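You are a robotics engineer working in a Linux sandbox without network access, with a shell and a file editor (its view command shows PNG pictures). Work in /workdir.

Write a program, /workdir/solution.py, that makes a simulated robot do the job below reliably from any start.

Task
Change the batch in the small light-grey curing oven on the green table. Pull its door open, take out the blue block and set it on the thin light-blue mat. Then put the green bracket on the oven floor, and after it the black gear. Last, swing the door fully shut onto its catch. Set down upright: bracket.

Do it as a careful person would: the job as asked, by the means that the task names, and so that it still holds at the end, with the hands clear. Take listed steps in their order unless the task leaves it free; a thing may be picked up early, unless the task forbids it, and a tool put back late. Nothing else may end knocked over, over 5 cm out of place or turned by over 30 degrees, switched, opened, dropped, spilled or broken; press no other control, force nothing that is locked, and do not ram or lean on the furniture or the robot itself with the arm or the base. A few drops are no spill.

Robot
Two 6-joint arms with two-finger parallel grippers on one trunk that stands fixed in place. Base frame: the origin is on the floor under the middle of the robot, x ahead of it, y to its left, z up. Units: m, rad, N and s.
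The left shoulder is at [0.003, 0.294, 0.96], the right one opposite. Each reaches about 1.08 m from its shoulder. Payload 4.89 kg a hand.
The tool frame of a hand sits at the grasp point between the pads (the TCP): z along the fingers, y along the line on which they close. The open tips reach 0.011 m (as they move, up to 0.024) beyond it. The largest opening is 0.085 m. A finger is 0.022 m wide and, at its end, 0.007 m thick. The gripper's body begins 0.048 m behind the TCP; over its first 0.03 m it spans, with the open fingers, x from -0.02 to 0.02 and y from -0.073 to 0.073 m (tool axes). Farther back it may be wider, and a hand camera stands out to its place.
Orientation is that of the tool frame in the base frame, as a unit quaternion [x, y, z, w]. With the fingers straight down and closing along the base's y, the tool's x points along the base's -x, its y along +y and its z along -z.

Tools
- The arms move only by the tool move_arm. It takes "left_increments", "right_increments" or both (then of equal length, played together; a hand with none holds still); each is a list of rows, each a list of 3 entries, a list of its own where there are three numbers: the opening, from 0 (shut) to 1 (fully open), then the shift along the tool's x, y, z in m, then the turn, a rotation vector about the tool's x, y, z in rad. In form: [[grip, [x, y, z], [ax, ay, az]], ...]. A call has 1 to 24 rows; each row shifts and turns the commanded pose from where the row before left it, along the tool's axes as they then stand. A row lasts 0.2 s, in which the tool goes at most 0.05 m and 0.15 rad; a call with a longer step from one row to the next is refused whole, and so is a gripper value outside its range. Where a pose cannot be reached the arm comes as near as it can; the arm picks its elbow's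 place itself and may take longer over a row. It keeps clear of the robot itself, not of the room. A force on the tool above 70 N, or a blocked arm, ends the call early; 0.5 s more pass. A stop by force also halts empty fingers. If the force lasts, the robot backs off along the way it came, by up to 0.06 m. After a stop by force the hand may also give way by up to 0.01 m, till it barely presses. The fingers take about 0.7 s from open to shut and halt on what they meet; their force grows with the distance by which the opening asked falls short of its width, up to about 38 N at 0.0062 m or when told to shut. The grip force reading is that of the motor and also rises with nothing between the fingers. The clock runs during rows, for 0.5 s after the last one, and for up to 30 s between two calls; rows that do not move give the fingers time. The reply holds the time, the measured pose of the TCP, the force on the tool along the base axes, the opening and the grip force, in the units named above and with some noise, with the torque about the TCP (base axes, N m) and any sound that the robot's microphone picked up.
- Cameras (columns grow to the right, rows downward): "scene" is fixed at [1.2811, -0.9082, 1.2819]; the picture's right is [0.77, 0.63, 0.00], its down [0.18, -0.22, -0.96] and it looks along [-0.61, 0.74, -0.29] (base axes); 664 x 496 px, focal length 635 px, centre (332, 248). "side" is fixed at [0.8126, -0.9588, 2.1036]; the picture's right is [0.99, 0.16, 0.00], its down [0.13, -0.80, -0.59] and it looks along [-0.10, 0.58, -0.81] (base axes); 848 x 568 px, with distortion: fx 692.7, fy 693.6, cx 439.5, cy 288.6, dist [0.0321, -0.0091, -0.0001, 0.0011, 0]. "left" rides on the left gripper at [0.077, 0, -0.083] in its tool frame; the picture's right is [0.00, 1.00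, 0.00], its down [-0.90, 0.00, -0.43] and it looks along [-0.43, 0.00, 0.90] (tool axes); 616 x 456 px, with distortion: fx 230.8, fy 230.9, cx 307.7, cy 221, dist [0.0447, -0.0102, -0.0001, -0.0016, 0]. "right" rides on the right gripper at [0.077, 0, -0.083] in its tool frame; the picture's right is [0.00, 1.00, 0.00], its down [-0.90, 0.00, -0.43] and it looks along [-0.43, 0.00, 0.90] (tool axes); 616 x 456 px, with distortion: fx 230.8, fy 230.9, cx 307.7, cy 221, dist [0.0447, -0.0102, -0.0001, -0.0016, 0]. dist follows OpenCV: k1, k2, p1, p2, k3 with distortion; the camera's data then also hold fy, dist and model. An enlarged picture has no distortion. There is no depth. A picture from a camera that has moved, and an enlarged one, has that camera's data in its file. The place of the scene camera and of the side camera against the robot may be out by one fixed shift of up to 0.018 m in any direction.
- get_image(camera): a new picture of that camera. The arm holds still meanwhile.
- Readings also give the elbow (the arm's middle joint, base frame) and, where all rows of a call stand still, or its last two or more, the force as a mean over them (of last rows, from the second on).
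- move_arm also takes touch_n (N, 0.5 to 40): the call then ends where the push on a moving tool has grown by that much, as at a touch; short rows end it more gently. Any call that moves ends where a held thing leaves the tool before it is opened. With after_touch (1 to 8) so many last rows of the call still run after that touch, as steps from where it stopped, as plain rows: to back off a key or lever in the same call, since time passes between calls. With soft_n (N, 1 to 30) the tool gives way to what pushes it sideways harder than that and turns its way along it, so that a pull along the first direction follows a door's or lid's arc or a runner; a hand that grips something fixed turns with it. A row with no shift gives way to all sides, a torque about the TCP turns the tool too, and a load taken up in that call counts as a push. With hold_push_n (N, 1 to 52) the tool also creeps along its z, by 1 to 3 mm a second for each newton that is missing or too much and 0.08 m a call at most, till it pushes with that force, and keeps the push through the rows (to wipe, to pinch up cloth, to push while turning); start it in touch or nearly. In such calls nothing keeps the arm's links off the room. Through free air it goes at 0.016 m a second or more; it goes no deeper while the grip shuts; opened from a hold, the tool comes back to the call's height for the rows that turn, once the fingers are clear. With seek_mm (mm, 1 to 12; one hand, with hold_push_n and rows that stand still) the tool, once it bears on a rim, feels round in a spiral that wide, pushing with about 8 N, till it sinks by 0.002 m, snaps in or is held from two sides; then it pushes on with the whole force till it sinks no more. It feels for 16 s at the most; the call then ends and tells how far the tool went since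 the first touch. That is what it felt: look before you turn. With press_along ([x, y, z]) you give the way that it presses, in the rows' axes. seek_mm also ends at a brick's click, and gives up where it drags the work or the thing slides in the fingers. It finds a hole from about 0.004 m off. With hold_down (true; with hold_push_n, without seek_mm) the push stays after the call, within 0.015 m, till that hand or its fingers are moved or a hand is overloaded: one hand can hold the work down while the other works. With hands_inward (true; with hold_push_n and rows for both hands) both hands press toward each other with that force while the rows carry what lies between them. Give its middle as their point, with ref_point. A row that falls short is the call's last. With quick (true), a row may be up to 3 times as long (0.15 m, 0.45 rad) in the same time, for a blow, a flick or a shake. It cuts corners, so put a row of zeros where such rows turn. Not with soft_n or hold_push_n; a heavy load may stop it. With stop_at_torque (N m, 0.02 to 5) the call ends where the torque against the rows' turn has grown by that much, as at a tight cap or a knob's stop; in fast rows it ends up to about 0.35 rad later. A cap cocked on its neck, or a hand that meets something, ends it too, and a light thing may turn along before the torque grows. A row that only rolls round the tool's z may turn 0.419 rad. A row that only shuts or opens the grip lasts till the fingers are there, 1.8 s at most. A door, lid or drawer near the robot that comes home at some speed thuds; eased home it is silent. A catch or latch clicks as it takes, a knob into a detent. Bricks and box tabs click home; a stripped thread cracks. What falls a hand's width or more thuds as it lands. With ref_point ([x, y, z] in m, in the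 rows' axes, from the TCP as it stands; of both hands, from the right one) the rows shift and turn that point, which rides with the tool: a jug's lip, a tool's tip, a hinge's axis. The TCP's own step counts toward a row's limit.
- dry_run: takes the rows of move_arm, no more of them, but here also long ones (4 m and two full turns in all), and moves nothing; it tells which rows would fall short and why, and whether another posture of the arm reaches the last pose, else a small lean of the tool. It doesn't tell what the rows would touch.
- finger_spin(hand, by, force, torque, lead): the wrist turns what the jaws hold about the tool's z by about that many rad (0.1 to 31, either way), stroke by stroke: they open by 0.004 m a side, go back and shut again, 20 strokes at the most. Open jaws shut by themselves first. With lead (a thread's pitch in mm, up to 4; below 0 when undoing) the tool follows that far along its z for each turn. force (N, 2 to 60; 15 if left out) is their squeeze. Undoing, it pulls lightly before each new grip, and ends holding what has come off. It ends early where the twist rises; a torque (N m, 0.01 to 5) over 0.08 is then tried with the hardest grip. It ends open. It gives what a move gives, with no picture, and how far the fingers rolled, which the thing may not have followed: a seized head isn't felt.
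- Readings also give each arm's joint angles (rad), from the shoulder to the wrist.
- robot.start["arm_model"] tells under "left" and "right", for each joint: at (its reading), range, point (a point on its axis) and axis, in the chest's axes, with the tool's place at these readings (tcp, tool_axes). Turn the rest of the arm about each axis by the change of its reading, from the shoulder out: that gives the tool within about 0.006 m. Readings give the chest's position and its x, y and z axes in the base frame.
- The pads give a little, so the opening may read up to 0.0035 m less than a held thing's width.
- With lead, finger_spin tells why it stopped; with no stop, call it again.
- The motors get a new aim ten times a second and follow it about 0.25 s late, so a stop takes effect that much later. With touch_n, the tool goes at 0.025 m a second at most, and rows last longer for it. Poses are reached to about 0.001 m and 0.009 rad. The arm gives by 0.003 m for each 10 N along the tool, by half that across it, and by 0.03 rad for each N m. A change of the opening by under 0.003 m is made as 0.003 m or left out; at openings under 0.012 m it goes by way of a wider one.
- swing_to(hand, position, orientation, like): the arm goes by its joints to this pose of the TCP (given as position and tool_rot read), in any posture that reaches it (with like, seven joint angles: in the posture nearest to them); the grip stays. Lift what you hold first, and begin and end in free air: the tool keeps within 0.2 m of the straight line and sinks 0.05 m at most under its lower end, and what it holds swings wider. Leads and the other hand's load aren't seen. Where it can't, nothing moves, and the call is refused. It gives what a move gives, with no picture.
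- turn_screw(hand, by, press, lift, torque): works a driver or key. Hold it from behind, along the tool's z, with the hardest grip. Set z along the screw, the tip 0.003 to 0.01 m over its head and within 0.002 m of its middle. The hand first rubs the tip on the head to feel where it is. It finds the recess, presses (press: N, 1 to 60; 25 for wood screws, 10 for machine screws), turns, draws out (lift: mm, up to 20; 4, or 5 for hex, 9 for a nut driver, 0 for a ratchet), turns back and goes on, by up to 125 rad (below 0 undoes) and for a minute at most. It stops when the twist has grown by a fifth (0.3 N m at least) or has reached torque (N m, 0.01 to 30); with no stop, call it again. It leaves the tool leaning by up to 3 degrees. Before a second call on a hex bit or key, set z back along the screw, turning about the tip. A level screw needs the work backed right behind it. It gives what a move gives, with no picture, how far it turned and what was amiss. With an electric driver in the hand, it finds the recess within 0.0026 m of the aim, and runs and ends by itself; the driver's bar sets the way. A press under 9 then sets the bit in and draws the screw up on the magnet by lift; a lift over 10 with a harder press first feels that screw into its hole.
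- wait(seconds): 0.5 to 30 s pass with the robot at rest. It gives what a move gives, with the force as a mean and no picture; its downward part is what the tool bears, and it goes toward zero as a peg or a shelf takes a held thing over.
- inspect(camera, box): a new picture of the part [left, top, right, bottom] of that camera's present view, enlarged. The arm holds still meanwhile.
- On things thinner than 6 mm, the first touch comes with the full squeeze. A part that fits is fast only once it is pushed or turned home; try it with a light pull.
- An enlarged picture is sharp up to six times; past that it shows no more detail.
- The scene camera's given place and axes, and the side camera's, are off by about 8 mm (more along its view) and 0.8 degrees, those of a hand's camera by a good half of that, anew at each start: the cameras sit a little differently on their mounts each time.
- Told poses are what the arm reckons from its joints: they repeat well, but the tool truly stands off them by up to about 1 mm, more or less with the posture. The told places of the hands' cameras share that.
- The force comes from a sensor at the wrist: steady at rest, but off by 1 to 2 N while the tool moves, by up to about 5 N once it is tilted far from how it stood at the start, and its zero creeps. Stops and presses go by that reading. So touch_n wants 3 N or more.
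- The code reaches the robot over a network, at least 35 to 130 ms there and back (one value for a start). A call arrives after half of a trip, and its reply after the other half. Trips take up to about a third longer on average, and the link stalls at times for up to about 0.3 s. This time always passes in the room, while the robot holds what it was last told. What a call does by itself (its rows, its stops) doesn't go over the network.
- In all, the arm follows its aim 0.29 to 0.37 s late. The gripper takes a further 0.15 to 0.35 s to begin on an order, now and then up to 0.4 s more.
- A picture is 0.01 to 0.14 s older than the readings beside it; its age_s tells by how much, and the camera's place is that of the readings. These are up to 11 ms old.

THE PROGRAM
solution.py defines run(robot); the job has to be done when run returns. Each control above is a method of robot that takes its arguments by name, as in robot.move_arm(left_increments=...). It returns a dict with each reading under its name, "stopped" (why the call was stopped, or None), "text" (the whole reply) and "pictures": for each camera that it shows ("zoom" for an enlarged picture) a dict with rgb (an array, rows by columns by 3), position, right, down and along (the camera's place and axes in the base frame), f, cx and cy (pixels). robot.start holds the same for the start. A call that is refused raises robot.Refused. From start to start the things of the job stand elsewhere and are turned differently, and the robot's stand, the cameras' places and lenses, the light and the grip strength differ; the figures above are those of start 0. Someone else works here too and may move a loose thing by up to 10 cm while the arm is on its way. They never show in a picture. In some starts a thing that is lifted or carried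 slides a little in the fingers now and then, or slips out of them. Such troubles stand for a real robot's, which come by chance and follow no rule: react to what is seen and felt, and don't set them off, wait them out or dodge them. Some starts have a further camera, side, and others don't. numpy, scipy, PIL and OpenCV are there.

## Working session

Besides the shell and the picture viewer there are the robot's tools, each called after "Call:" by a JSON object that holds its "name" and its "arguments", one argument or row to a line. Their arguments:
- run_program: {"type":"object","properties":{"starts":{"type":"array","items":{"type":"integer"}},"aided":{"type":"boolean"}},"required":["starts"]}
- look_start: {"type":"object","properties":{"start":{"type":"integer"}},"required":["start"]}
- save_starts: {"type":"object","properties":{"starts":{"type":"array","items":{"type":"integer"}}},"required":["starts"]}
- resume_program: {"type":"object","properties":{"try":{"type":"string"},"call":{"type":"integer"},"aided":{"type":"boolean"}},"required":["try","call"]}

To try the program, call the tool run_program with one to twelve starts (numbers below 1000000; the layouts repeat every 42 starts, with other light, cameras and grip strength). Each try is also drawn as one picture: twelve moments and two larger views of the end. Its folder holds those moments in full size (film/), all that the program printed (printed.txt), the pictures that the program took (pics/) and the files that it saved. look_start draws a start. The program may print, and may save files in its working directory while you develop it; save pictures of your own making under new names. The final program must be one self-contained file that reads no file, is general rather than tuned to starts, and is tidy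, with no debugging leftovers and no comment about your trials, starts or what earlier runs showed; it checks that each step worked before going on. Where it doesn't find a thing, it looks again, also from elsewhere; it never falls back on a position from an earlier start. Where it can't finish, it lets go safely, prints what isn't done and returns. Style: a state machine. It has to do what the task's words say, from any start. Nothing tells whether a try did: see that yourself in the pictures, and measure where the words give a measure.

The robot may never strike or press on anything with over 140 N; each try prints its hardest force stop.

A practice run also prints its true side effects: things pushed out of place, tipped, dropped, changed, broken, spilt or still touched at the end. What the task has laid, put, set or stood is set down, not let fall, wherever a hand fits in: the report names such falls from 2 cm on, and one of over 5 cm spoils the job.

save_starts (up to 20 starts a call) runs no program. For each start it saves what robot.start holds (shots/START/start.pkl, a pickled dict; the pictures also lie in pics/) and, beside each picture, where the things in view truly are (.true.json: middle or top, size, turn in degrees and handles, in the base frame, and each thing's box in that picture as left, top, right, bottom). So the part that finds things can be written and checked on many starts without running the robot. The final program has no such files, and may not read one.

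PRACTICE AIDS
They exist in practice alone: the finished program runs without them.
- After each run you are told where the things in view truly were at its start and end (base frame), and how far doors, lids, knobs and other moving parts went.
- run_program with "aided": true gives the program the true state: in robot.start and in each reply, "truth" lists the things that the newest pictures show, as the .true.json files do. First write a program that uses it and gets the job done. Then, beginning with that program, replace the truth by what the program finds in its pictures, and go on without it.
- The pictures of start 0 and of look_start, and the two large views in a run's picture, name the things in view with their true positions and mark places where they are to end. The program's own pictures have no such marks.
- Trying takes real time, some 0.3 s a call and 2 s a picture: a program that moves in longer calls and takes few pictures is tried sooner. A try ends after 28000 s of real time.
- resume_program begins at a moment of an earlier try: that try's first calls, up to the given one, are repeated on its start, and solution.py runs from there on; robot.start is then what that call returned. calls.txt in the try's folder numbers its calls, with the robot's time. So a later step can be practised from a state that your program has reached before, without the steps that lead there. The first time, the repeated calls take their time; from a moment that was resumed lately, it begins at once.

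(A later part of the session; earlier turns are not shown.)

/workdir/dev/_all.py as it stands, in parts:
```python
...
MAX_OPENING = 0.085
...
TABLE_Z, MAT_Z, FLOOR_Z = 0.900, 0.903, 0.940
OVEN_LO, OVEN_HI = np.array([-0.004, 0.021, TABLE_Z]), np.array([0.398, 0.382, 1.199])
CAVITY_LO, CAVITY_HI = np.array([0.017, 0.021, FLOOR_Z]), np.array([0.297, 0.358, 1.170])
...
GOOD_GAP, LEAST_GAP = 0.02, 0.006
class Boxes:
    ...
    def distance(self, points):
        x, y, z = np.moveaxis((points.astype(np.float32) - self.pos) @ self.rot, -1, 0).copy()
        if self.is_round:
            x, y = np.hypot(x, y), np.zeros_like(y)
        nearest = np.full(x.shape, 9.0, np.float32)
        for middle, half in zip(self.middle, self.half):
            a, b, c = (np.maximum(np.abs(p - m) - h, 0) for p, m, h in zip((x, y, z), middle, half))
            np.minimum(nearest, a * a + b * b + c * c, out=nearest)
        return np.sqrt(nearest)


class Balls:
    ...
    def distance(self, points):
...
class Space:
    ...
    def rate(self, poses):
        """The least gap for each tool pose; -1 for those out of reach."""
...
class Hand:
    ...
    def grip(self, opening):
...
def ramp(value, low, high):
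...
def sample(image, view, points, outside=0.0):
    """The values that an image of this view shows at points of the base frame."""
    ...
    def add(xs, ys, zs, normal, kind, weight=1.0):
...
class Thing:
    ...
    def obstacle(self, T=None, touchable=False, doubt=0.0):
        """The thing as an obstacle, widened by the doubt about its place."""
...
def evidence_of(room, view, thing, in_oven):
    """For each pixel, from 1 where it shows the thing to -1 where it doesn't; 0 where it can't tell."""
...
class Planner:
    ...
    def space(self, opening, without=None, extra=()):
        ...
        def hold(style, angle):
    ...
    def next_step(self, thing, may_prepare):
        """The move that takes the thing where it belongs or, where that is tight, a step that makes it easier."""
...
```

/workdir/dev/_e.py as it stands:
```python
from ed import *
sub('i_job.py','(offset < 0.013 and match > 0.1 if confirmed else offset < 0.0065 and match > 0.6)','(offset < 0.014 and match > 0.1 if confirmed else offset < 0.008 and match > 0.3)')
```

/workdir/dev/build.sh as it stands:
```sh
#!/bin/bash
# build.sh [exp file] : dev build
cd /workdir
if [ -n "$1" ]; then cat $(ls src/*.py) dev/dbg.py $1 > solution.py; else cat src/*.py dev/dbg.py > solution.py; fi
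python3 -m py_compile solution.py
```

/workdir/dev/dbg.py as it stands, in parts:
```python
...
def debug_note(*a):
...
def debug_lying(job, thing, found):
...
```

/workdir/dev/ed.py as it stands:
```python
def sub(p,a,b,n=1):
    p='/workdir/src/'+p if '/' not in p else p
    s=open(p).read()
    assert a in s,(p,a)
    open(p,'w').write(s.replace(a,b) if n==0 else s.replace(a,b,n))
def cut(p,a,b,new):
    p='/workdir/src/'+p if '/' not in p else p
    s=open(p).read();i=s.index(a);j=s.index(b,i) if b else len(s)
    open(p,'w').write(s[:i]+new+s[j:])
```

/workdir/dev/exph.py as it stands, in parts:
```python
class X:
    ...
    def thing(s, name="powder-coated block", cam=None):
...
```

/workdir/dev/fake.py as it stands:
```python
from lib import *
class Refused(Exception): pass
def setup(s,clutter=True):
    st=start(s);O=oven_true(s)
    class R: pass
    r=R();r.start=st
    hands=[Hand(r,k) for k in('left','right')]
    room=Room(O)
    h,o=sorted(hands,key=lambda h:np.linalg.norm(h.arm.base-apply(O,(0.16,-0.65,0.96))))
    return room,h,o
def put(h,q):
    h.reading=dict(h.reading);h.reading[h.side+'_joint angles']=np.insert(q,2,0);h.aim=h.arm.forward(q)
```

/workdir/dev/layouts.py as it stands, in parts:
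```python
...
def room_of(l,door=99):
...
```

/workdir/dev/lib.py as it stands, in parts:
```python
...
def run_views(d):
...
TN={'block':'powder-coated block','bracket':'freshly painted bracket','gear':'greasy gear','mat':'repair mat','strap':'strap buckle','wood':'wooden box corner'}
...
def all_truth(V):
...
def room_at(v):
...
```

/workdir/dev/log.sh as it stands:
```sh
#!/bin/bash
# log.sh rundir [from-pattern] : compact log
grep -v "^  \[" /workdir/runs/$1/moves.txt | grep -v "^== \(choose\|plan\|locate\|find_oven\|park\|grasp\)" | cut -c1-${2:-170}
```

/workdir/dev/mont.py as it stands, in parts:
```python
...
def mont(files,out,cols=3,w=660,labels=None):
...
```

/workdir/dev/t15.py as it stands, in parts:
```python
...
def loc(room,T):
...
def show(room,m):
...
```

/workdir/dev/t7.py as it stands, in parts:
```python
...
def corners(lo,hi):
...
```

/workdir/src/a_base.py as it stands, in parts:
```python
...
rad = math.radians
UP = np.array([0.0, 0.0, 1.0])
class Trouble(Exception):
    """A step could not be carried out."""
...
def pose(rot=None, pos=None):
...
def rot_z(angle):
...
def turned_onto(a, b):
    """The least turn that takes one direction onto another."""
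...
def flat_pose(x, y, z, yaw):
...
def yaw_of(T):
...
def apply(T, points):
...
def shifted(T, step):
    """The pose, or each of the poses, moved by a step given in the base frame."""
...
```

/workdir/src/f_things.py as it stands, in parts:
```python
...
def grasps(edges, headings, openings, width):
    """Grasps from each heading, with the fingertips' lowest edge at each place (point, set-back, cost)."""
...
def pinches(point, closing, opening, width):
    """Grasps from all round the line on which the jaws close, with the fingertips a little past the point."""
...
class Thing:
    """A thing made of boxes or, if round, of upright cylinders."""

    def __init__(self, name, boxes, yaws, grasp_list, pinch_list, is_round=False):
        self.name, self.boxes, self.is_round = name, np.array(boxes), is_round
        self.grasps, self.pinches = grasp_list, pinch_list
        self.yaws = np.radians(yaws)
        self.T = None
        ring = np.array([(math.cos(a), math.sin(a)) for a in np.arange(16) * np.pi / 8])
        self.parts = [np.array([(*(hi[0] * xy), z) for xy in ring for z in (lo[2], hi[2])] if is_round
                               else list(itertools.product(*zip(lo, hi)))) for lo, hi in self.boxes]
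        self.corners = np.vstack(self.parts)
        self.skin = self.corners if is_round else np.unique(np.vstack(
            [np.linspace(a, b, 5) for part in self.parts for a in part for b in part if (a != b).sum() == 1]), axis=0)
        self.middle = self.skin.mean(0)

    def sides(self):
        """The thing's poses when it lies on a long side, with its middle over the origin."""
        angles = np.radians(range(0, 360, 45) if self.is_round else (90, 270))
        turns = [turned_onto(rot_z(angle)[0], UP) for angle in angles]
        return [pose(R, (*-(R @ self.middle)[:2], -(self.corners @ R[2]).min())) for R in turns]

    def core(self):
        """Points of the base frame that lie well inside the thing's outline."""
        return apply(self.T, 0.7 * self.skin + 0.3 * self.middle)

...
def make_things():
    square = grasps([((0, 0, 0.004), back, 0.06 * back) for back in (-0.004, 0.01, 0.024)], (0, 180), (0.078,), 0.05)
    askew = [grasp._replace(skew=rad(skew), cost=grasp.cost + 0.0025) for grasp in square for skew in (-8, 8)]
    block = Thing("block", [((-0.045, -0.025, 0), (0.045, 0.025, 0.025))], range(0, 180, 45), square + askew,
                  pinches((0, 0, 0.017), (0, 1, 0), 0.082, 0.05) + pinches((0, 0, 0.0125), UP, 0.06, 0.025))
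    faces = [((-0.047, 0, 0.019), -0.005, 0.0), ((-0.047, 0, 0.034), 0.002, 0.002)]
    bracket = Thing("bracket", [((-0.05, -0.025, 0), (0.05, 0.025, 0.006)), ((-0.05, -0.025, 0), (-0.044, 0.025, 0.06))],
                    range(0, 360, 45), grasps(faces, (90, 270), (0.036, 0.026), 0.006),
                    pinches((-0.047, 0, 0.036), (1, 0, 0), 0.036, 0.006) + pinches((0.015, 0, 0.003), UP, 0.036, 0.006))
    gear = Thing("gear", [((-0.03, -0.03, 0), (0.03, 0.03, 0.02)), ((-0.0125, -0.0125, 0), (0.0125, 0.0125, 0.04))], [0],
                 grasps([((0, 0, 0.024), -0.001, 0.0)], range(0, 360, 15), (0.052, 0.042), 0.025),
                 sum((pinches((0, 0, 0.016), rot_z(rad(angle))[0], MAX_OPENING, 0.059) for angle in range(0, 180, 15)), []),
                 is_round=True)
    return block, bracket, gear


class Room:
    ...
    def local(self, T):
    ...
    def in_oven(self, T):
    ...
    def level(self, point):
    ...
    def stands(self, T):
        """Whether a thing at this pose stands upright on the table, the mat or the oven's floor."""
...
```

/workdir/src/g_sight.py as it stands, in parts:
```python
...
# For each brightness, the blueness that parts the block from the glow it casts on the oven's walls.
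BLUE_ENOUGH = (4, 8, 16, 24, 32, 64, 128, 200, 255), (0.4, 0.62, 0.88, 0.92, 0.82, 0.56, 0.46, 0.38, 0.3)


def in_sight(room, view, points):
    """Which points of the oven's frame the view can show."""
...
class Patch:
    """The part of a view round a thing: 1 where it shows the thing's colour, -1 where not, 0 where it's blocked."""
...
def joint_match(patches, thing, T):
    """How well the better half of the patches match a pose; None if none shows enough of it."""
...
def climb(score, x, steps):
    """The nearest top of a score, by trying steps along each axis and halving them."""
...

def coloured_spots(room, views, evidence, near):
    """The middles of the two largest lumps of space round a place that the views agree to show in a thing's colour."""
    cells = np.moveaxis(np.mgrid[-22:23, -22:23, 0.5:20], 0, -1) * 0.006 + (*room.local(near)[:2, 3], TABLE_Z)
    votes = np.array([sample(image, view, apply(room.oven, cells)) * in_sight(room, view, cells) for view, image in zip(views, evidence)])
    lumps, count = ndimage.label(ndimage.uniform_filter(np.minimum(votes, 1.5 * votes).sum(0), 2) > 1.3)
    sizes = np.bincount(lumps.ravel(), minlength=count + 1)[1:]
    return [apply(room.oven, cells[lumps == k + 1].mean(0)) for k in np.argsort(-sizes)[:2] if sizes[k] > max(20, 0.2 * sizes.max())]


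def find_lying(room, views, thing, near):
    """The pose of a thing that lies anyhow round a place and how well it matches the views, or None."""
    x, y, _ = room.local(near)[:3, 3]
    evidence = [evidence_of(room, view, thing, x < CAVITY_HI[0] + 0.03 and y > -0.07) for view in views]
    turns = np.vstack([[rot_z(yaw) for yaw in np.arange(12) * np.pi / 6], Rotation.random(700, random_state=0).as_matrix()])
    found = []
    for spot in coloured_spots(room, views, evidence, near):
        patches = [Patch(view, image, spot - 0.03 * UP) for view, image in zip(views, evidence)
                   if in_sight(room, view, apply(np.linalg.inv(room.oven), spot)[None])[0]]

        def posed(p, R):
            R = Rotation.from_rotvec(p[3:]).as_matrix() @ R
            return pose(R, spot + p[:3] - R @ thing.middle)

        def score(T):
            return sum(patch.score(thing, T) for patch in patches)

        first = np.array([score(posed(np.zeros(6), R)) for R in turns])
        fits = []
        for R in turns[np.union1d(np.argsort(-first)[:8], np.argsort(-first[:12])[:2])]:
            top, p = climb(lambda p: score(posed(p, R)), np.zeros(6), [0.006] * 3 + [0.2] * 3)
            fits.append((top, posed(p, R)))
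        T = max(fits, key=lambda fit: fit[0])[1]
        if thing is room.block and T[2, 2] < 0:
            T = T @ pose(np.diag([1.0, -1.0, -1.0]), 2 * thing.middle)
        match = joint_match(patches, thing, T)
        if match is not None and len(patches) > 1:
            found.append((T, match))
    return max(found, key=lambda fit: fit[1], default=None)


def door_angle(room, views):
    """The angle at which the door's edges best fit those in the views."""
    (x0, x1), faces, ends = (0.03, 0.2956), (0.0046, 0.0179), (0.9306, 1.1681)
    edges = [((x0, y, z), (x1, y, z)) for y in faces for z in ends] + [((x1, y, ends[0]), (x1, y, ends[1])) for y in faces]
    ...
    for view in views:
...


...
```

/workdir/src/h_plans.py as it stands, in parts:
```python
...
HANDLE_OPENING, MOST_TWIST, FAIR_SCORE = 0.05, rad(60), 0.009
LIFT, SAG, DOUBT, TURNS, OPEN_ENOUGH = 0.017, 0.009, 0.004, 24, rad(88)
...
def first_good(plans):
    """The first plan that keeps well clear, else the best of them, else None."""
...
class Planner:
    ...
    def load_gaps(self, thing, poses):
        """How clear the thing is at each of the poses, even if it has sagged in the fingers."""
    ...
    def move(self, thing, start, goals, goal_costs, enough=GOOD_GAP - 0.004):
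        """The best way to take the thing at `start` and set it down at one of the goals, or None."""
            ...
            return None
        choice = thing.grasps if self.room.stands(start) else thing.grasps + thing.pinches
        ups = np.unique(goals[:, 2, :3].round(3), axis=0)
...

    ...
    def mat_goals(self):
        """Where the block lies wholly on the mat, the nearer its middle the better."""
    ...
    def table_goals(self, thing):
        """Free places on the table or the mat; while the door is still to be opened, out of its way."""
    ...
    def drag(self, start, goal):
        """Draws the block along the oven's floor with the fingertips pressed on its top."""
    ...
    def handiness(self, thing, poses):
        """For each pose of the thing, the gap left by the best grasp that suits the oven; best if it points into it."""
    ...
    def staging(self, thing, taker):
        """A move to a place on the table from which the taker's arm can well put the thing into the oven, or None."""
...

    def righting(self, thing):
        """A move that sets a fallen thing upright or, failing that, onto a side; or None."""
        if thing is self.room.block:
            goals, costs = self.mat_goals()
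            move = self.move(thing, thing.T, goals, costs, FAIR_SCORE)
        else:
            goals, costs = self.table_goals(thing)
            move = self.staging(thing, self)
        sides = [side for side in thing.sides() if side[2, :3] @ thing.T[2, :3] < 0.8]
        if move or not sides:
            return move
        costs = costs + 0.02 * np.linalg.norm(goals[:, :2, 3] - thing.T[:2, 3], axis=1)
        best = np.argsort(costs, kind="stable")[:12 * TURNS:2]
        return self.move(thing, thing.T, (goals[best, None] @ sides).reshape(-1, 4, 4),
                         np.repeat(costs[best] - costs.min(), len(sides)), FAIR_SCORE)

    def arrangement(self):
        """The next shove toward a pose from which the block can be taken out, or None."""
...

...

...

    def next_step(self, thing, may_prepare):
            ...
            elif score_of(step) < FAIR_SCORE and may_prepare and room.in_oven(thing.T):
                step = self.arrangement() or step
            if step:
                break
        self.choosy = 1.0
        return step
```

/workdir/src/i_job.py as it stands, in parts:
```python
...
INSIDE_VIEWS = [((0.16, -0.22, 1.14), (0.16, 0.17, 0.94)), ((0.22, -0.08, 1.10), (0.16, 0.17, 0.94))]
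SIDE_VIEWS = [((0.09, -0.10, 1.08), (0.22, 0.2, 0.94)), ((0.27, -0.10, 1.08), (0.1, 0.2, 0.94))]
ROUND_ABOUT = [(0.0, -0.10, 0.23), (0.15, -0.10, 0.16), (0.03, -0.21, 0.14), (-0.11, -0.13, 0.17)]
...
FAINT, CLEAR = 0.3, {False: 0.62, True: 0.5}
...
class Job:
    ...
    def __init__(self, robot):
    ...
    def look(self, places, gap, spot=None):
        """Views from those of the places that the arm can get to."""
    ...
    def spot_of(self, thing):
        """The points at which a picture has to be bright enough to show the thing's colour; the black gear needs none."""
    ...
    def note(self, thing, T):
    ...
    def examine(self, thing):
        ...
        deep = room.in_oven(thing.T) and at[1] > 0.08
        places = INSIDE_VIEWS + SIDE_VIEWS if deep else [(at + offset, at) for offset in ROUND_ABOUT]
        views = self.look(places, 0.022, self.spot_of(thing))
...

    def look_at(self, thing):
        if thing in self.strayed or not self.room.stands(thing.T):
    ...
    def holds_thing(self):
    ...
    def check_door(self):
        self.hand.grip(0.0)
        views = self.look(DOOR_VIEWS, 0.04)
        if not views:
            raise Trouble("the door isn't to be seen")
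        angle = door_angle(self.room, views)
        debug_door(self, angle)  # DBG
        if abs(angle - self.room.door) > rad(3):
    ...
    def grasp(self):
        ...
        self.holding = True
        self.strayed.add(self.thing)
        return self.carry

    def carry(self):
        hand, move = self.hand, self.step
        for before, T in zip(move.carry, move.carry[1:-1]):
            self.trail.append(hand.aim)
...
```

```bash
cd /workdir/dev; python3 - <<'E'
from lib import *
V=run_views('030_start3')
print([(v.ctx['n'],v.tag) for v in V if 300<v.ctx['n']<380])
sel=[v for v in V if v.tag=='round' and (305<v.ctx['n']<=319 or 363<v.ctx['n']<=375)]
ims=[];lab=[]
for v in sel:
    room=room_at(v);room.mat_tone=v.ctx['mat_tone']
    e=evidence_of(room,v,room.gear,True)
    im=v.rgb[:,:,::-1].copy()
    cs,_=cv2.findContours((e>0).astype(np.uint8),cv2.RETR_LIST,cv2.CHAIN_APPROX_NONE);cv2.drawContours(im,cs,-1,(0,0,255),1)
    cs,_=cv2.findContours((e==0).astype(np.uint8),cv2.RETR_LIST,cv2.CHAIN_APPROX_NONE);cv2.drawContours(im,cs,-1,(0,255,255),1)
    ims.append(im[40:400,108:508]);lab.append(str(v.ctx['n']))
mont(ims,'m1.png',4,400,lab)
E
```

```text
[(310, 'round'), (313, 'round'), (316, 'round'), (319, 'round'), (322, 'inside'), (325, 'inside'), (328, 'dim'), (329, 'inside'), (332, 'dim'), (333, 'inside'), (336, 'dim'), (337, 'inside'), (340, 'search'), (343, 'search'), (346, 'search'), (349, 'search'), (352, 'round'), (355, 'round'), (358, 'round'), (361, 'round'), (366, 'round'), (369, 'round'), (372, 'round'), (375, 'round'), (379, 'check')]
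```

View /workdir/dev/m1.png

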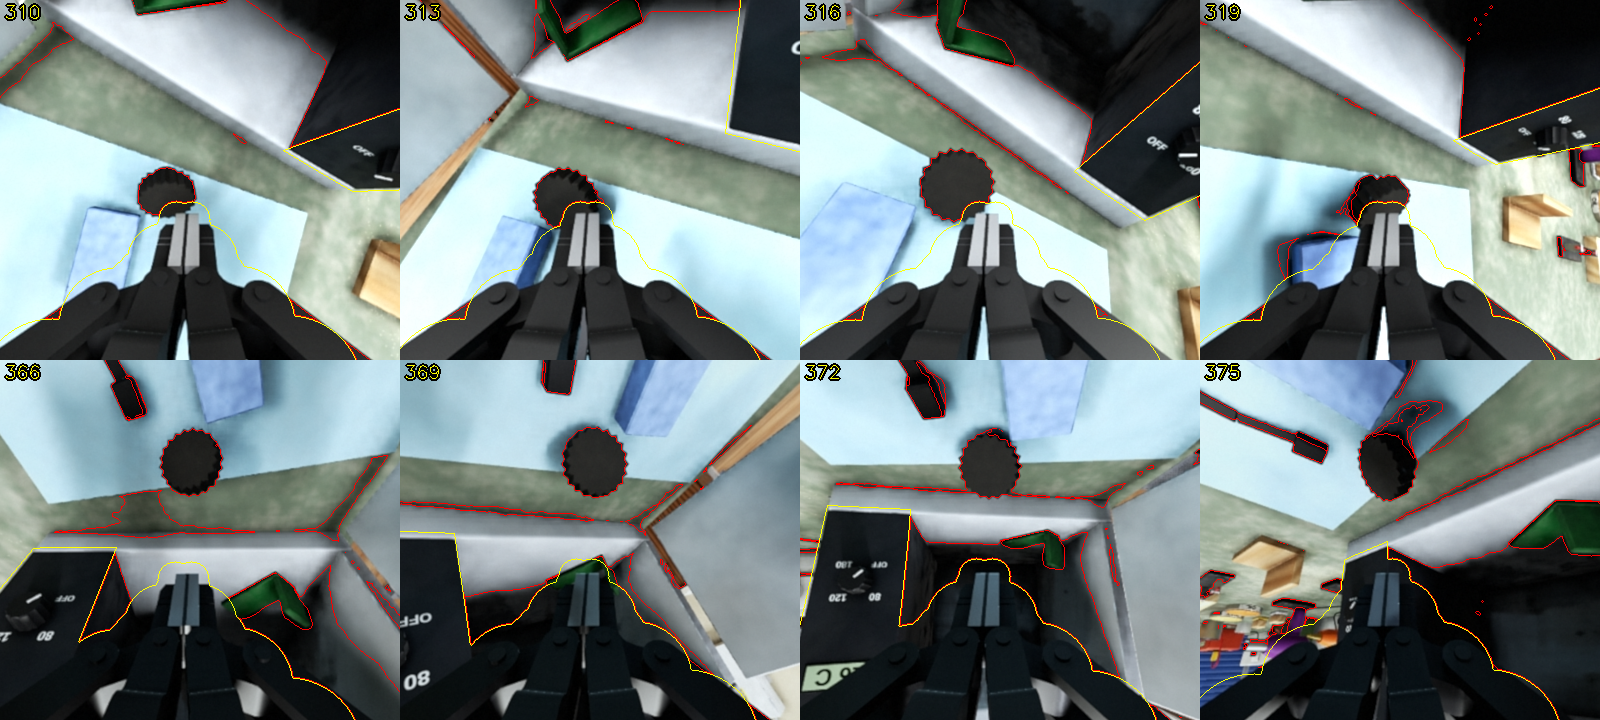

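```bash
cd /workdir/dev; python3 - <<'E'
from ed import *
sub('f_things.py','''    def __init__(self, name, boxes, yaws, grasp_list, pinch_list, is_round=False):
        self.name, self.boxes, self.is_round = name, np.array(boxes), is_round
''','''    def __init__(self, name, boxes, yaws, ups, grasp_list, pinch_list, is_round=False):
        self.name, self.boxes, self.ups, self.is_round = name, np.array(boxes), ups, is_round
''')
sub('f_things.py','''    """A thing made of boxes or, if round, of upright cylinders."""''','''    """A thing made of boxes or, if round, of upright cylinders.

    `ups` are its directions that can point up when it is at rest; `pinches` serve where the usual grasps can't.
    """''')
cut('f_things.py','    def sides(self):','    def core(self):','''    def rest(self, up):
        """The thing's pose when it rests with this direction up and its middle over the origin."""
        R = turned_onto(np.divide(up, np.linalg.norm(up)), UP)
        return pose(R, (*-(R @ self.middle)[:2], -(self.corners @ R[2]).min()))

    def sides(self):
        """Its poses at rest on a long side."""
        return [self.rest(rot_z(rad(angle))[0]) for angle in (range(0, 360, 45) if self.is_round else (90, 270))]

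''')
cut('f_things.py','    block = Thing("block"','    return block, bracket, gear','''    block = Thing("block", [((-0.045, -0.025, 0), (0.045, 0.025, 0.025))], range(0, 180, 45), np.eye(3), square + askew,
                  pinches((0, 0, 0.017), (0, 1, 0), 0.082, 0.05) + pinches((0, 0, 0.0125), UP, 0.06, 0.025))
    faces = [((-0.047, 0, 0.019), -0.005, 0.0), ((-0.047, 0, 0.034), 0.002, 0.002)]
    bracket = Thing("bracket", [((-0.05, -0.025, 0), (0.05, 0.025, 0.006)), ((-0.05, -0.025, 0), (-0.044, 0.025, 0.06))],
                    range(0, 360, 45), [*np.eye(3), (0, -1, 0), (-54, 0, -94)], grasps(faces, (90, 270), (0.036, 0.026), 0.006),
                    pinches((-0.047, 0, 0.036), (1, 0, 0), 0.036, 0.006) + pinches((0.015, 0, 0.003), UP, 0.036, 0.006)
                    + pinches((-0.045, 0, 0.04), (0, 1, 0), 0.075, 0.05))
    gear = Thing("gear", [((-0.03, -0.03, 0), (0.03, 0.03, 0.02)), ((-0.0125, -0.0125, 0), (0.0125, 0.0125, 0.04))], [0],
                 [UP, (1, 0, 0), (20, 0, -17.5), (1e-6, 0, -1)], grasps([((0, 0, 0.024), -0.001, 0.0)], range(0, 360, 15), (0.052, 0.042), 0.025),
                 sum((pinches((0, 0, 0.016), rot_z(rad(angle))[0], MAX_OPENING, 0.059) for angle in range(0, 180, 15)), []),
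                 is_round=True)
''')
cut('g_sight.py','def coloured_spots(','def door_angle(','''def coloured_spots(room, views, evidence, near):
    """The points round a place at which the views best agree to show a lump of a thing's colour."""
    cells = np.moveaxis(np.mgrid[-26:27, -26:27, -3.5:18], 0, -1) * 0.006 + (*room.local(near)[:2, 3], TABLE_Z)
    votes = np.array([sample(image, view, apply(room.oven, cells)) * in_sight(room, view, cells) for view, image in zip(views, evidence)])
    solid = ramp(np.minimum(votes, 1.5 * votes).sum(0), 0.8, 0.8 * max(len(views), 2))
    lumps = ndimage.gaussian_filter(solid, 1.8) - ndimage.gaussian_filter(solid, 5)
    peaks = np.argwhere((lumps == ndimage.maximum_filter(lumps, 9)) & (lumps > max(0.04, 0.35 * lumps.max())))
    spots = []
    for peak in peaks[np.argsort(-lumps[tuple(peaks.T)])[:3]]:
        weights = solid * (np.linalg.norm(cells - cells[tuple(peak)], axis=-1) < 0.055)
        spots.append(apply(room.oven, np.average(cells.reshape(-1, 3), 0, weights.ravel())))
    return spots


def fit_lying(room, patches, thing, spot):
    """The thing's pose near a point: at rest on level ground, unless a leaning one fits clearly better."""

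    def score(T):
        return sum(patch.score(thing, T) for patch in patches)

    def best_climbs(posed, firsts, steps, count):
        firsts = sorted(firsts, key=lambda p: -score(posed(p)))[:count]
        return [posed(climb(lambda p: score(posed(p)), p, steps)[1]) for p in firsts]

    def leaning(p):
        R = Rotation.from_rotvec(p[3:6]).as_matrix() @ Rotation.from_rotvec(p[6:]).as_matrix()
        return pose(R, spot + p[:3] - R @ thing.middle)

    def possible(T):
        x, y, z = apply(room.local(T), thing.skin).T
        return z.min() > TABLE_Z - 0.006 and not ((x < OVEN_HI[0]) & (y > OVEN_LO[1] + 0.005) & (z < FLOOR_Z - 0.006)).any()

    turns = Rotation.random(600, random_state=0).as_rotvec()
    fits = [(score(T), T) for T in best_climbs(leaning, np.hstack([np.zeros((600, 6)), turns]), [0.006] * 3 + [0.2] * 3 + [0] * 3, 8)]
    for z, up in itertools.product((room.level(spot), FLOOR_Z), thing.ups):
        rest, firsts = thing.rest(up), [(*spot[:2], yaw) for yaw in np.arange(12) * np.pi / 6]
        for T in best_climbs(lambda p: flat_pose(p[0], p[1], z, p[2]) @ rest, firsts, (0.006, 0.006, 0.2), 3):
            if z < FLOOR_Z or room.in_oven(flat_pose(*apply(T, thing.middle)[:2], z, 0.0)):
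                fits.append((REST_BONUS * score(T), T))
    debug_fits(thing, fits, possible)  # DBG
    T = max(fits, key=lambda fit: (possible(fit[1]), fit[0]))[1]
    return T @ pose(np.diag([1.0, -1.0, -1.0]), (0, 0, 0.025)) if thing is room.block and T[2, 2] < 0 else T


def find_lying(room, views, thing, near):
    """The pose of a thing that lies anyhow round a place and how well it matches the views, or None."""
    x, y, _ = room.local(near)[:3, 3]
    evidence = [evidence_of(room, view, thing, x < CAVITY_HI[0] + 0.03 and y > -0.07) for view in views]
    found = []
    for spot in coloured_spots(room, views, evidence, near):
        patches = [Patch(view, image, spot - 0.03 * UP) for view, image in zip(views, evidence)
                   if in_sight(room, view, apply(np.linalg.inv(room.oven), spot)[None])[0]]
        if len(patches) > 1:
            T = fit_lying(room, patches, thing, spot)
            found.append((T, joint_match(patches, thing, T) or 0.0))
            if found[-1][1] > 0.85:
                break
    return max(found, key=lambda fit: fit[1], default=None)


''')
sub('g_sight.py','''(0.4, 0.62, 0.88, 0.92, 0.82, 0.56, 0.46, 0.38, 0.3)
''','''(0.4, 0.62, 0.88, 0.92, 0.82, 0.56, 0.46, 0.38, 0.3)
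REST_BONUS = 1.08
''')
cut('i_job.py','        places = INSIDE_VIEWS + SIDE_VIEWS if deep','    def look_at(','''        turn = rot_z((0.0, 0.5, -0.4)[self.count["examinations"] % 3])
        self.count["examinations"] += 1
        places = INSIDE_VIEWS + SIDE_VIEWS if deep else [(at + turn @ offset, at) for offset in ROUND_ABOUT]
        views = self.look(places, 0.022, self.spot_of(thing))
        found = find_lying(room, views, thing, thing.T) if views else None
        debug_lying(self, thing, found)  # DBG
        return found is not None and found[1] > CLEAR[deep] and self.note(thing, found[0])

''')
sub('i_job.py','''        self.hand.grip(0.0)
        if not self.holds_thing():
            raise Trouble(f"the fingers didn't get hold of the {self.thing.name}")
        self.holding = True
        self.strayed.add(self.thing)
''','''        self.strayed.add(self.thing)
        self.hand.grip(0.0)
        if not self.holds_thing():
            raise Trouble(f"the fingers didn't get hold of the {self.thing.name}")
        self.holding = True
''')
sub('h_plans.py','choice = thing.grasps if self.room.stands(start) else thing.grasps + thing.pinches','choice = thing.grasps if self.room.stands(start) and self.choosy == 1 else thing.grasps + thing.pinches')
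sub('h_plans.py','''    def arrangement(self):''','''    def freeing(self):
        """A short drag that takes the block on the table away from what keeps the fingers off it, or None."""
        room, start = self.room, self.room.block.T
        ways = [rot_z(yaw_of(room.oven) + rad(angle))[:, 0] for angle in (-90, -60, -120, -30, -150, 0, 180)]
        there = np.array([shifted(start, far * way) for far in (0.03, 0.05, 0.07) for way in ways])
        free = self.load_gaps(room.block, shifted(there, 0.01 * UP)) > 0.012
        return first_good(self.drag(start, T) for T in there[free] if self.move(room.block, T, *self.mat_goals(), FAIR_SCORE))

    def arrangement(self):''')
sub('h_plans.py','''                step = self.arrangement() or step
''','''                step = self.arrangement() or step
            elif not step and may_prepare:
                step = self.freeing()
''')
E
cat >> dbg.py <<'E'


def debug_fits(thing, fits, possible):
    top = max(f[0] for f in fits)
    seen = {}
    for k, (s, T) in enumerate(fits):
        key = ("g" if k < 8 else "r") + str(round(math.degrees(math.acos(np.clip(T[2, 2], -1, 1))) / 10) * 10) + ("" if possible(T) else "x")
        seen[key] = max(seen.get(key, -9), s / top)
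    _FITS[0] = " ".join(f"{k}:{v:.2f}" for k, v in sorted(seen.items(), key=lambda kv: -kv[1])[:5])
    debug_note("  fits", _FITS[0])


_FITS = [""]
E
cat > t44.py <<'E'
from lib import *
import time
# general fits on all 'round' view groups
def dbg(thing,fits,possible):
    top=max(f[0] for f in fits);seen={}
    for k,(s,T) in enumerate(fits):
        key=("g" if k<8 else "r")+str(round(math.degrees(math.acos(np.clip(T[2,2],-1,1)))/10)*10)+("" if possible(T) else "x")
        seen[key]=max(seen.get(key,-9),s/top)
    F.append(" ".join(f"{k}:{v:.2f}" for k,v in sorted(seen.items(),key=lambda kv:-kv[1])[:4]))
F=[];S.debug_fits=dbg
def groups(d):
    V=run_views(d);G=[];last=-9
    for v in V:
        if v.tag=='round':
            if v.ctx['n']-last>6 or len(G[-1])==4: G.append([])
            G[-1].append(v);last=v.ctx['n']
    return G
if __name__=='__main__':
  for d in sys.argv[1:]:
    for g in groups(d):
        v=g[-1];room=room_at(v);room.mat_tone=v.ctx['mat_tone'];th=getattr(room,v.ctx['thing'])
        t=all_truth(g).get(TN[th.name]);F.clear();t0=time.time()
        f=find_lying(room,g,th,th.T)
        if f is None: print(d,v.ctx['n'],th.name,None);continue
        T=f[0];c=apply(T,(th.corners.min(0)+th.corners.max(0))/2)
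        print(d[:3],d[9:],v.ctx['n'],th.name,f"tilt {math.degrees(math.acos(np.clip(T[2,2],-1,1))):.0f}/{t and t['tilt']} q={f[1]:.2f}",t and ((c-t['centre'])*1000).round(),'|'.join(F),f'{time.time()-t0:.0f}s')
E
python3 t44.py 030_start1 030_start2 030_start3
```

```text
030 1 89 block tilt 0/0 q=0.95 [2. 2. 0.] r0:1.00 g180:0.93 g170:0.93 g10:0.93 1s
030 2 146 block tilt 30/33 q=0.99 [-0.  2. -0.] g150:1.00 g30:1.00 g140:0.99 r0x:0.74 1s
030 2 203 bracket tilt 33/33 q=0.97 [ 2.  2. -0.] g40x:1.00 g150x:0.98 g160x:0.96 r150x:0.86|g30:1.00 g150x:0.85 g140x:0.84 g130x:0.84 2s
030 2 311 gear tilt 131/130 q=0.92 [ 0.  2. -0.] r130:1.00 g120:0.95 r180:0.95 g130:0.95 1s
030 2 341 gear tilt 90/90 q=0.95 [-1. -0.  0.] r90:1.00 g90:0.94 r130:0.85 r180:0.83 1s
030 3 180 block tilt 0/0 q=0.95 [ 1. -0.  0.] r0:1.00 g180:0.94 g0:0.93 r90:0.51 1s
030 3 236 bracket tilt 25/25 q=0.99 [-1.  1.  0.] g40x:1.00 r150x:0.94 g150x:0.94 g160x:0.94|g20:1.00 g160x:0.76 r150x:0.76 g130x:0.76 2s
030 3 319 gear tilt 131/130 q=0.94 [ 2. -3. -0.] r130:1.00 r180:0.95 g120:0.94 g110:0.92 1s
030 3 361 gear tilt 131/130 q=0.93 [ 1.  0. -0.] r130:1.00 r90:0.94 g120:0.93 g130:0.93 1s
030 3 375 gear tilt 131/130 q=0.93 [ 1.  2. -0.] r130:1.00 r180:0.94 g130:0.93 g120:0.93 1s
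030 3 399 gear tilt 131/130 q=0.91 [ 0.  3. -0.] r130:1.00 g130:0.94 g120:0.94 r180:0.94 1s
030 3 424 gear tilt 131/130 q=0.90 [ 2.  1. -0.] r130:1.00 g130:0.94 r180:0.85 r90:0.83 1s
030 3 449 gear tilt 131/130 q=0.88 [ 1.  1. -0.] r130:1.00 g130:0.94 g120:0.94 r180:0.89 1s
030 3 473 gear tilt 131/130 q=0.88 [ 1.  1. -0.] r130:1.00 g130:0.94 r180:0.89 r90:0.84 1s
030 3 498 gear tilt 131/130 q=0.90 [ 0.  1. -0.] r130:1.00 g120:0.94 g130:0.94 r180:0.92 1s
030 3 522 gear tilt 131/130 q=0.90 [-0.  0. -0.] r130:1.00 g120:0.94 g130:0.94 r180:0.93 1s
030 3 546 gear tilt 131/130 q=0.90 [-0.  1. -0.] r130:1.00 g120:0.95 g130:0.95 r180:0.92 1s
```

```bash
cd /workdir/dev; cat t15.py | head -20; cat > mcf.py <<'E'
from mc import *
def tilt(T): return math.degrees(math.acos(np.clip(T[2,2],-1,1)))
def fallen(room,th,kind,rng):
    for _ in range(500):
        x=rng.uniform(.08,.23)
        if kind=='lean':
            yaw={'block':rng.uniform(45,135),'bracket':rng.choice([0,180])+rng.uniform(-50,50),'gear':0}[th.name]
            a=rad(rng.uniform(*{'block':(27,50),'bracket':(24,50),'gear':(42,62)}[th.name]))
            R=Rotation.from_rotvec((a,0,0)).as_matrix()@rot_z(rad(yaw))
            L=pose(R,(x,0,TABLE_Z-(th.corners@R[2]).min()))
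            n=R[:,2];L[1,3]=0.021+n[2]*(FLOOR_Z-L[2,3])/n[1]
            if apply(L,th.corners[th.corners[:,2]==0])[:,2].max()<FLOOR_Z+.001: continue
        else:
            L=flat_pose(x,0,TABLE_Z,rng.uniform(0,7))@th.rest(th.ups[kind])
            L[1,3]+=0.021-apply(L,th.corners)[:,1].max()-rng.uniform(0.002,0.06)
        T=room.oven@L;P=apply(T,th.skin)
        if apply(L,th.skin)[:,0].min()<.022: continue
        if min(o.obstacle().distance(P).min() for o in room.things if o is not th)<.003: continue
        if kind!='lean': T[2,3]+=room.level(T[:3,3])-TABLE_Z
        return T
def run_one(room,P,th,most=6):
    o='';worst=9
    for k in range(most):
        m=P.next_step(th,True)
        if m is None: return o+' STUCK',-1
        worst=min(worst,m.score)
        if isinstance(m,Shove): th.T=m.end;o+=f" {'D' if m.presses else 'T'}{m.score*1000:.0f}";continue
        th.T=m.carry[-1];o+=f" M{m.score*1000:.0f}w{m.grasp.width*1000:.0f}t{tilt(th.T):.0f}"
        if th is room.block or room.in_oven(th.T): return o,worst
    return o+' LOOP',-1
CASES=[('block','lean'),('block',0),('bracket','lean'),('bracket',0),('bracket',1),('bracket',2),('gear','lean'),('gear',0),('gear',1),('gear',2)]
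def case(l,name,kind,seed):
    room,P=room_of(l,0);room.door=rad(103);rng=np.random.default_rng(seed*100+l);th=getattr(room,name)
    if name!='block':
        g,c=P.mat_goals();ok=P.load_gaps(room.block,shifted(g,.01*UP))>.018;room.block.T=g[np.argmin(c+~ok+rng.uniform(0,.0005,len(c)))]
    if name=='gear': room.bracket.T=room.oven@flat_pose(.107,.115,FLOOR_Z,rad(45))
    th.T=fallen(room,th,kind,rng)
    return room,P,th
if __name__=='__main__':
  seed=int(sys.argv[1]);step=int(sys.argv[2])
  for j,(name,kind) in enumerate(CASES):
    if sys.argv[3:] and str(j) not in sys.argv[3:]: continue
    res=[];t0=time.time();bad=[]
    for l in range((seed+j)%step,42,step):
        room,P,th=case(l,name,kind,seed);at=loc(room,th.T);t=time.time()
        o,w=run_one(room,P,th);res.append(w)
        if w<0.004 or os.environ.get('V'): bad.append(f'{l}{P.hand.side[0]}{at}{o} {time.time()-t:.0f}s')
    print(j,name,kind,'stuck',sum(r<0 for r in res),'/',len(res),f'{time.time()-t0:.0f}s',' | '.join(bad),flush=True)
E
(OMP_NUM_THREADS=1 timeout 560 python3 mcf.py 1 6 0 1 2 3 4 > o1.txt 2>&1 &  sleep 2; OMP_NUM_THREADS=1 timeout 555 python3 mcf.py 1 6 5 6 7 8 9 > o2.txt 2>&1; wait); cat o1.txt o2.txt
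```

```text
from t13 import *
from fake import *
def prepare(d):
    V,T,Sv,room=load(d)
    _,h,o=setup(run_start(d)%42)
    Sv=Sv+[v for v in V if v.tag=='close']
    room.mat=find_mat(room,Sv)
    for th in(room.bracket,room.gear): th.T=find_thing(room,Sv,th,False)[0]
    room.clutter=find_clutter(room,Sv)
    h.arm.spare(room.table_top(),h.joints()[0])
    put(o,Planner(room,o,h).parking())
    room.door=rad(103);room.block.T=tpose(T[TN['block']])
    return room,Planner(room,h,o)
def loc(room,T):
    L=room.local(T);return f'({L[0,3]:.2f},{L[1,3]:.2f},{math.degrees(yaw_of(L)):.0f})'
def show(room,m):
    if m is None: return 'NONE'
    g=m.carry[-1]@m.grasp.hold;z=room.local(g)[:3,2]
    return f"{m.score*1000:.0f}mm p{math.degrees(math.asin(-z[2])):.0f}{'u' if g[2,0]<0 else ''} h{math.degrees(math.atan2(z[1],z[0])):.0f} z{max(T[2,3] for T in m.carry):.3f} {loc(room,m.carry[-1])}"
def play(room,P,o):
0 block lean stuck 0 / 7 1s 
1 block 0 stuck 4 / 7 1s 8r(0.20,-0.02,-106) STUCK 0s | 26l(0.09,-0.01,18) STUCK 0s | 32l(0.11,-0.06,-37) STUCK 0s | 38l(0.17,-0.05,-45) STUCK 0s
2 bracket lean stuck 0 / 7 15s 
3 bracket 0 stuck 2 / 7 22s 4r(0.22,0.00,91) STUCK 3s | 10r(0.20,-0.04,72) M2w50t0 M17w6t0 1s | 28l(0.18,-0.07,-83) M14w6t90 M3w6t0 M15w6t0 3s | 40r(0.14,-0.06,-109) M18w6t90 STUCK 4s
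4 bracket 1 stuck 5 / 7 22s 5r(0.17,-0.04,113) STUCK 2s | 11r(0.14,-0.07,133) M2w6t0 M17w6t0 5s | 17r(0.12,-0.02,130) STUCK 4s | 29r(0.09,-0.08,-174) STUCK 3s | 35l(0.18,-0.06,-74) STUCK 3s | 41r(0.18,-0.07,157) STUCK 4s
5 bracket 2 stuck 0 / 7 7s 
6 gear lean stuck 0 / 7 49s 
7 gear 0 stuck 0 / 7 10s 
8 gear 1 stuck 2 / 7 51s 9r(0.10,-0.06,-10) M15w59t90 M15w59t90 M15w59t90 M15w59t90 M15w59t90 M15w59t90 LOOP 6s | 21l(0.13,-0.04,36) M18w59t90 M18w59t90 M18w59t90 M18w59t90 M18w59t90 M18w59t90 LOOP 4s
9 gear 2 stuck 1 / 7 61s 16l(0.16,-0.08,106) M18w59t90 M15w59t90 M15w59t90 M15w59t90 M15w59t90 M15w59t90 LOOP 6s
```

```bash
cd /workdir/dev; python3 - <<'E'
from ed import *
sub('f_things.py','''        return [self.rest(rot_z(rad(angle))[0]) for angle in (range(0, 360, 45) if self.is_round else (90, 270))]
''','''        if self.is_round:
            return np.array([self.rest((1, 0, 0)) @ pose(rot_z(rad(spin))) for spin in range(0, 360, 30)])
        return np.array([self.rest((0, 1, 0)), self.rest((0, -1, 0))])
''')
cut('h_plans.py','    def righting(self','    def freeing(','''    def righting(self, thing):
        """A move that sets a fallen thing upright or else lays it on a side, so turned that this can follow; or None."""
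        is_block, sides = thing is self.room.block, thing.sides()
        goals, costs = self.mat_goals() if is_block else self.table_goals(thing)
        upright = self.move(thing, thing.T, goals, costs, FAIR_SCORE) if is_block else self.staging(thing, self)
        if upright or not len(goals):
            return upright
        best = np.argsort(costs, kind="stable")[:12 * TURNS:2]
        goals, costs = goals[best, None] @ sides, np.repeat(costs[best, None], len(sides), 1)
        if not is_block:
            handy = np.transpose([self.handiness(thing, goals[:, k]) for k in range(1 if thing.is_round else len(sides))])
            costs += 0.4 * np.maximum(GOOD_GAP + 0.005 - handy, 0)
        return self.move(thing, thing.T, goals.reshape(-1, 4, 4), costs.ravel() - costs.min(), FAIR_SCORE)

''')
sub('/workdir/dev/mcf.py',"('block',0),('bracket','lean'),('bracket',0),('bracket',1),('bracket',2)","('block',2),('bracket','lean'),('bracket',0),('bracket',1),('bracket',2)")
E
(OMP_NUM_THREADS=1 timeout 560 python3 mcf.py 1 6 1 3 4 > o1.txt 2>&1 &  sleep 2; OMP_NUM_THREADS=1 timeout 555 python3 mcf.py 1 6 8 9 > o2.txt 2>&1; wait); cat o1.txt o2.txt
```

```text
1 block 2 stuck 0 / 7 2s 
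3 bracket 0 stuck 1 / 7 22s 4r(0.22,0.00,91) STUCK 4s | 10r(0.20,-0.04,72) M2w50t0 M17w6t0 2s
4 bracket 1 stuck 1 / 7 23s 29r(0.09,-0.08,-174) M17w6t90 M17w6t90 M17w6t90 M17w6t90 M17w6t90 M17w6t90 LOOP 7s
8 gear 1 stuck 0 / 7 62s 
9 gear 2 stuck 0 / 7 67s 
```

```bash
cd /workdir/dev; cat > t45.py <<'E'
from mcf import *
l,name,kind,seed=int(sys.argv[1]),sys.argv[2],sys.argv[3],int(sys.argv[4]);kind=int(kind) if kind!='lean' else kind
room,P,th=case(l,name,kind,seed)
for k in range(3):
    L=room.local(th.T);print(L[:3].round(2).tolist())
    G=[g for g in th.grasps+th.pinches if g.hold[2,2]<-.2]
    sc=np.array([P.space(g.opening,th,[th.obstacle(th.T,True)]).rate((th.T@g.hold)[None])[0] for g in G])
    print(' grasps ok',(sc>.006).sum(),[ (round(sc[i]*1000),G[i].width,(L@G[i].hold)[:3,2].round(1).tolist()) for i in np.argsort(-sc)[:5]])
    goals,costs=P.table_goals(th);h=P.handiness(th,goals);print(' goals',len(goals),'handy>0',(h>0).sum(),(h>.015).sum())
    print(' plain move',show(room,P.move(th,th.T,goals,costs-costs.min())))
    m=P.next_step(th,True)
    if m is None: break
    print(' step',show(room,m));th.T=m.carry[-1]
E
python3 t45.py 29 bracket 1 1;python3 t45.py 4 bracket 0 1 | head -4;  (OMP_NUM_THREADS=1 timeout 500 python3 mcf.py 2 2 0 1 2 4 5 > o1.txt 2>&1 &  sleep 2; OMP_NUM_THREADS=1 timeout 500 python3 mcf.py 2 3 3 6 7 9 > o2.txt 2>&1; wait); cat o1.txt o2.txt
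```

```text
[[-0.99, 0.0, -0.11, 0.09], [-0.11, -0.0, 0.99, -0.08], [0.0, 1.0, 0.0, 0.93]]
 grasps ok 0 [(-45, 0.006, [0.0, -0.3, -1.0]), (-45, 0.006, [0.0, -0.3, -1.0]), (-1000, 0.006, [0.0, -0.4, 0.9]), (-1000, 0.006, [0.0, -0.4, 0.9]), (-1000, 0.006, [0.1, -0.5, 0.8])]
 goals 1032 handy>0 791 553
 plain move NONE
 step 17mm p75u h120 z0.982 (0.44,-0.24,120)
[[-0.5, -0.0, 0.87, 0.44], [0.87, -0.0, 0.5, -0.24], [0.0, 1.0, 0.0, 0.92]]
 grasps ok 3 [(22, 0.006, [-0.2, -0.1, -1.0]), (20, 0.006, [-0.4, -0.2, -0.9]), (15, 0.006, [-0.4, -0.2, -0.9]), (-60, 0.05, [-0.7, 0.7, -0.0]), (-60, 0.05, [-0.7, 0.7, -0.0])]
 goals 1032 handy>0 791 553
 plain move NONE
 step 17mm p90u h57 z0.942 (0.44,-0.24,120)
[[-0.5, -0.0, 0.87, 0.44], [0.87, -0.0, 0.5, -0.24], [0.0, 1.0, 0.0, 0.92]]
 grasps ok 3 [(22, 0.006, [-0.2, -0.1, -1.0]), (20, 0.006, [-0.4, -0.2, -0.9]), (15, 0.006, [-0.4, -0.2, -0.9]), (-60, 0.05, [-0.7, 0.7, -0.0]), (-60, 0.05, [-0.7, 0.7, -0.0])]
 goals 1032 handy>0 791 553
 plain move NONE
 step 17mm p90u h57 z0.942 (0.44,-0.24,120)
[[-0.0, -1.0, 0.02, 0.22], [0.0, -0.02, -1.0, 0.0], [1.0, 0.0, 0.0, 0.95]]
 grasps ok 0 [(-9, 0.05, [-0.0, 0.3, -1.0]), (-9, 0.05, [-0.0, 0.3, -1.0]), (-19, 0.05, [-0.0, 0.5, -0.9]), (-19, 0.05, [-0.0, 0.5, -0.9]), (-22, 0.05, [-0.0, 0.9, -0.5])]
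 goals 888 handy>0 721 467
 plain move NONE
0 block lean stuck 1 / 21 3s 14l(0.09,0.01,81) STUCK 0s
1 block 2 stuck 0 / 21 5s 35l(0.15,-0.03,28) D20 M3w50t0 0s
2 bracket lean stuck 0 / 21 54s 
4 bracket 1 stuck 0 / 21 64s 
5 bracket 2 stuck 0 / 21 52s 7r(0.20,-0.01,-173) M2w6t0 M11w6t0 M11w6t0 4s
3 bracket 0 stuck 2 / 14 42s 29r(0.21,0.01,85) STUCK 4s | 35l(0.22,-0.05,-59) STUCK 4s | 38l(0.18,-0.05,-9) M3w6t90 M18w6t0 M12w6t0 4s
6 gear lean stuck 0 / 14 109s 
7 gear 0 stuck 0 / 14 29s 
9 gear 2 stuck 0 / 14 136s 
```

```bash
cd /workdir/dev; python3 - <<'E'
from ed import *
cut('h_plans.py','    def righting(self','    def freeing(','''    def righting(self, thing):
        """A move that sets a fallen thing upright or else lays it on a side with its top toward the arm; or None."""
        is_block, sides = thing is self.room.block, thing.sides()
        goals, costs = self.mat_goals() if is_block else self.table_goals(thing)
        upright = self.move(thing, thing.T, goals, costs, FAIR_SCORE) if is_block else self.staging(thing, self)
        if upright or not len(goals):
            return upright
        best = np.argsort(costs, kind="stable")[:12 * TURNS:2]
        goals, costs = (goals[best, None] @ sides).reshape(-1, 4, 4), np.repeat(costs[best], len(sides))
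        toward = self.arm.base - goals[:, :3, 3]
        costs += 0.008 * (1 - (goals[:, :3, 2] * toward).sum(1) / np.linalg.norm(toward, axis=1))
        turned = goals[:, :3, 2] @ thing.T[:3, 2] < 0.9
        return self.move(thing, thing.T, goals[turned], costs[turned] - costs.min(), FAIR_SCORE + 0.003)

''')
E
(OMP_NUM_THREADS=1 timeout 560 python3 mcf.py 1 2 4 3 > o1.txt 2>&1 &  sleep 2; OMP_NUM_THREADS=1 timeout 560 python3 mcf.py 3 3 8 9 > o2.txt 2>&1; wait); cat o1.txt o2.txt; python3 t45.py 14 block lean 2 2>&1 | head -2
```

```text
3 bracket 0 stuck 1 / 21 75s 4r(0.22,0.00,91) STUCK 3s | 6r(0.22,-0.05,57) M2w50t0 M12w6t0 3s | 10r(0.20,-0.04,72) M2w50t0 M17w6t0 2s | 12r(0.11,-0.05,-35) M1w6t90 M18w6t0 M18w6t0 3s | 30r(0.20,-0.05,120) M4w50t0 M18w6t0 1s
4 bracket 1 stuck 1 / 21 78s 33r(0.12,-0.01,-7) STUCK 3s
8 gear 1 stuck 0 / 14 128s 14l(0.24,-0.05,17) M3w25t0 M17w25t0 10s
9 gear 2 stuck 0 / 14 142s 
[[0.12, -0.99, -0.0, 0.09], [0.78, 0.1, -0.61, 0.01], [0.61, 0.08, 0.79, 0.93]]
 grasps ok 0 [(-11, 0.05, [0.0, 0.8, -0.5]), (-11, 0.05, [0.0, 0.8, -0.5]), (-11, 0.05, [0.0, 0.8, -0.5]), (-11, 0.05, [0.0, 0.8, -0.5]), (-11, 0.05, [0.0, 0.8, -0.5])]
```

```bash
cd /workdir/dev; ./build.sh dev/exp_drop.py; cat > dl.sh <<'E'
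#!/bin/bash
# dl.sh run starts... : compact recovery log
r=$1; shift
for s in "$@"; do echo "--- $s"; /workdir/dev/log.sh ${r}_start$s 220 | grep -E "^(DROP|lying|plan|shove|TROUBLE|set down|found.*None)" | sed -n '/DROP\|TROUBLE/,$p' | grep -v "test drop" | sed -E 's/\(([-0-9.]+),([-0-9.]+),[0-9.]+,([-0-9]+)\)/(\1,\2,\3)/g; s/ z [0-9.]+\.\.[0-9.]+//; s/ z \[[^]]*\]//; s/set down //; s/stopped in row//; s/; the commanded.*//' | uniq | head -${N:-24} | cut -c1-125; done
E
chmod +x dl.sh
```

```text
(no output)
```

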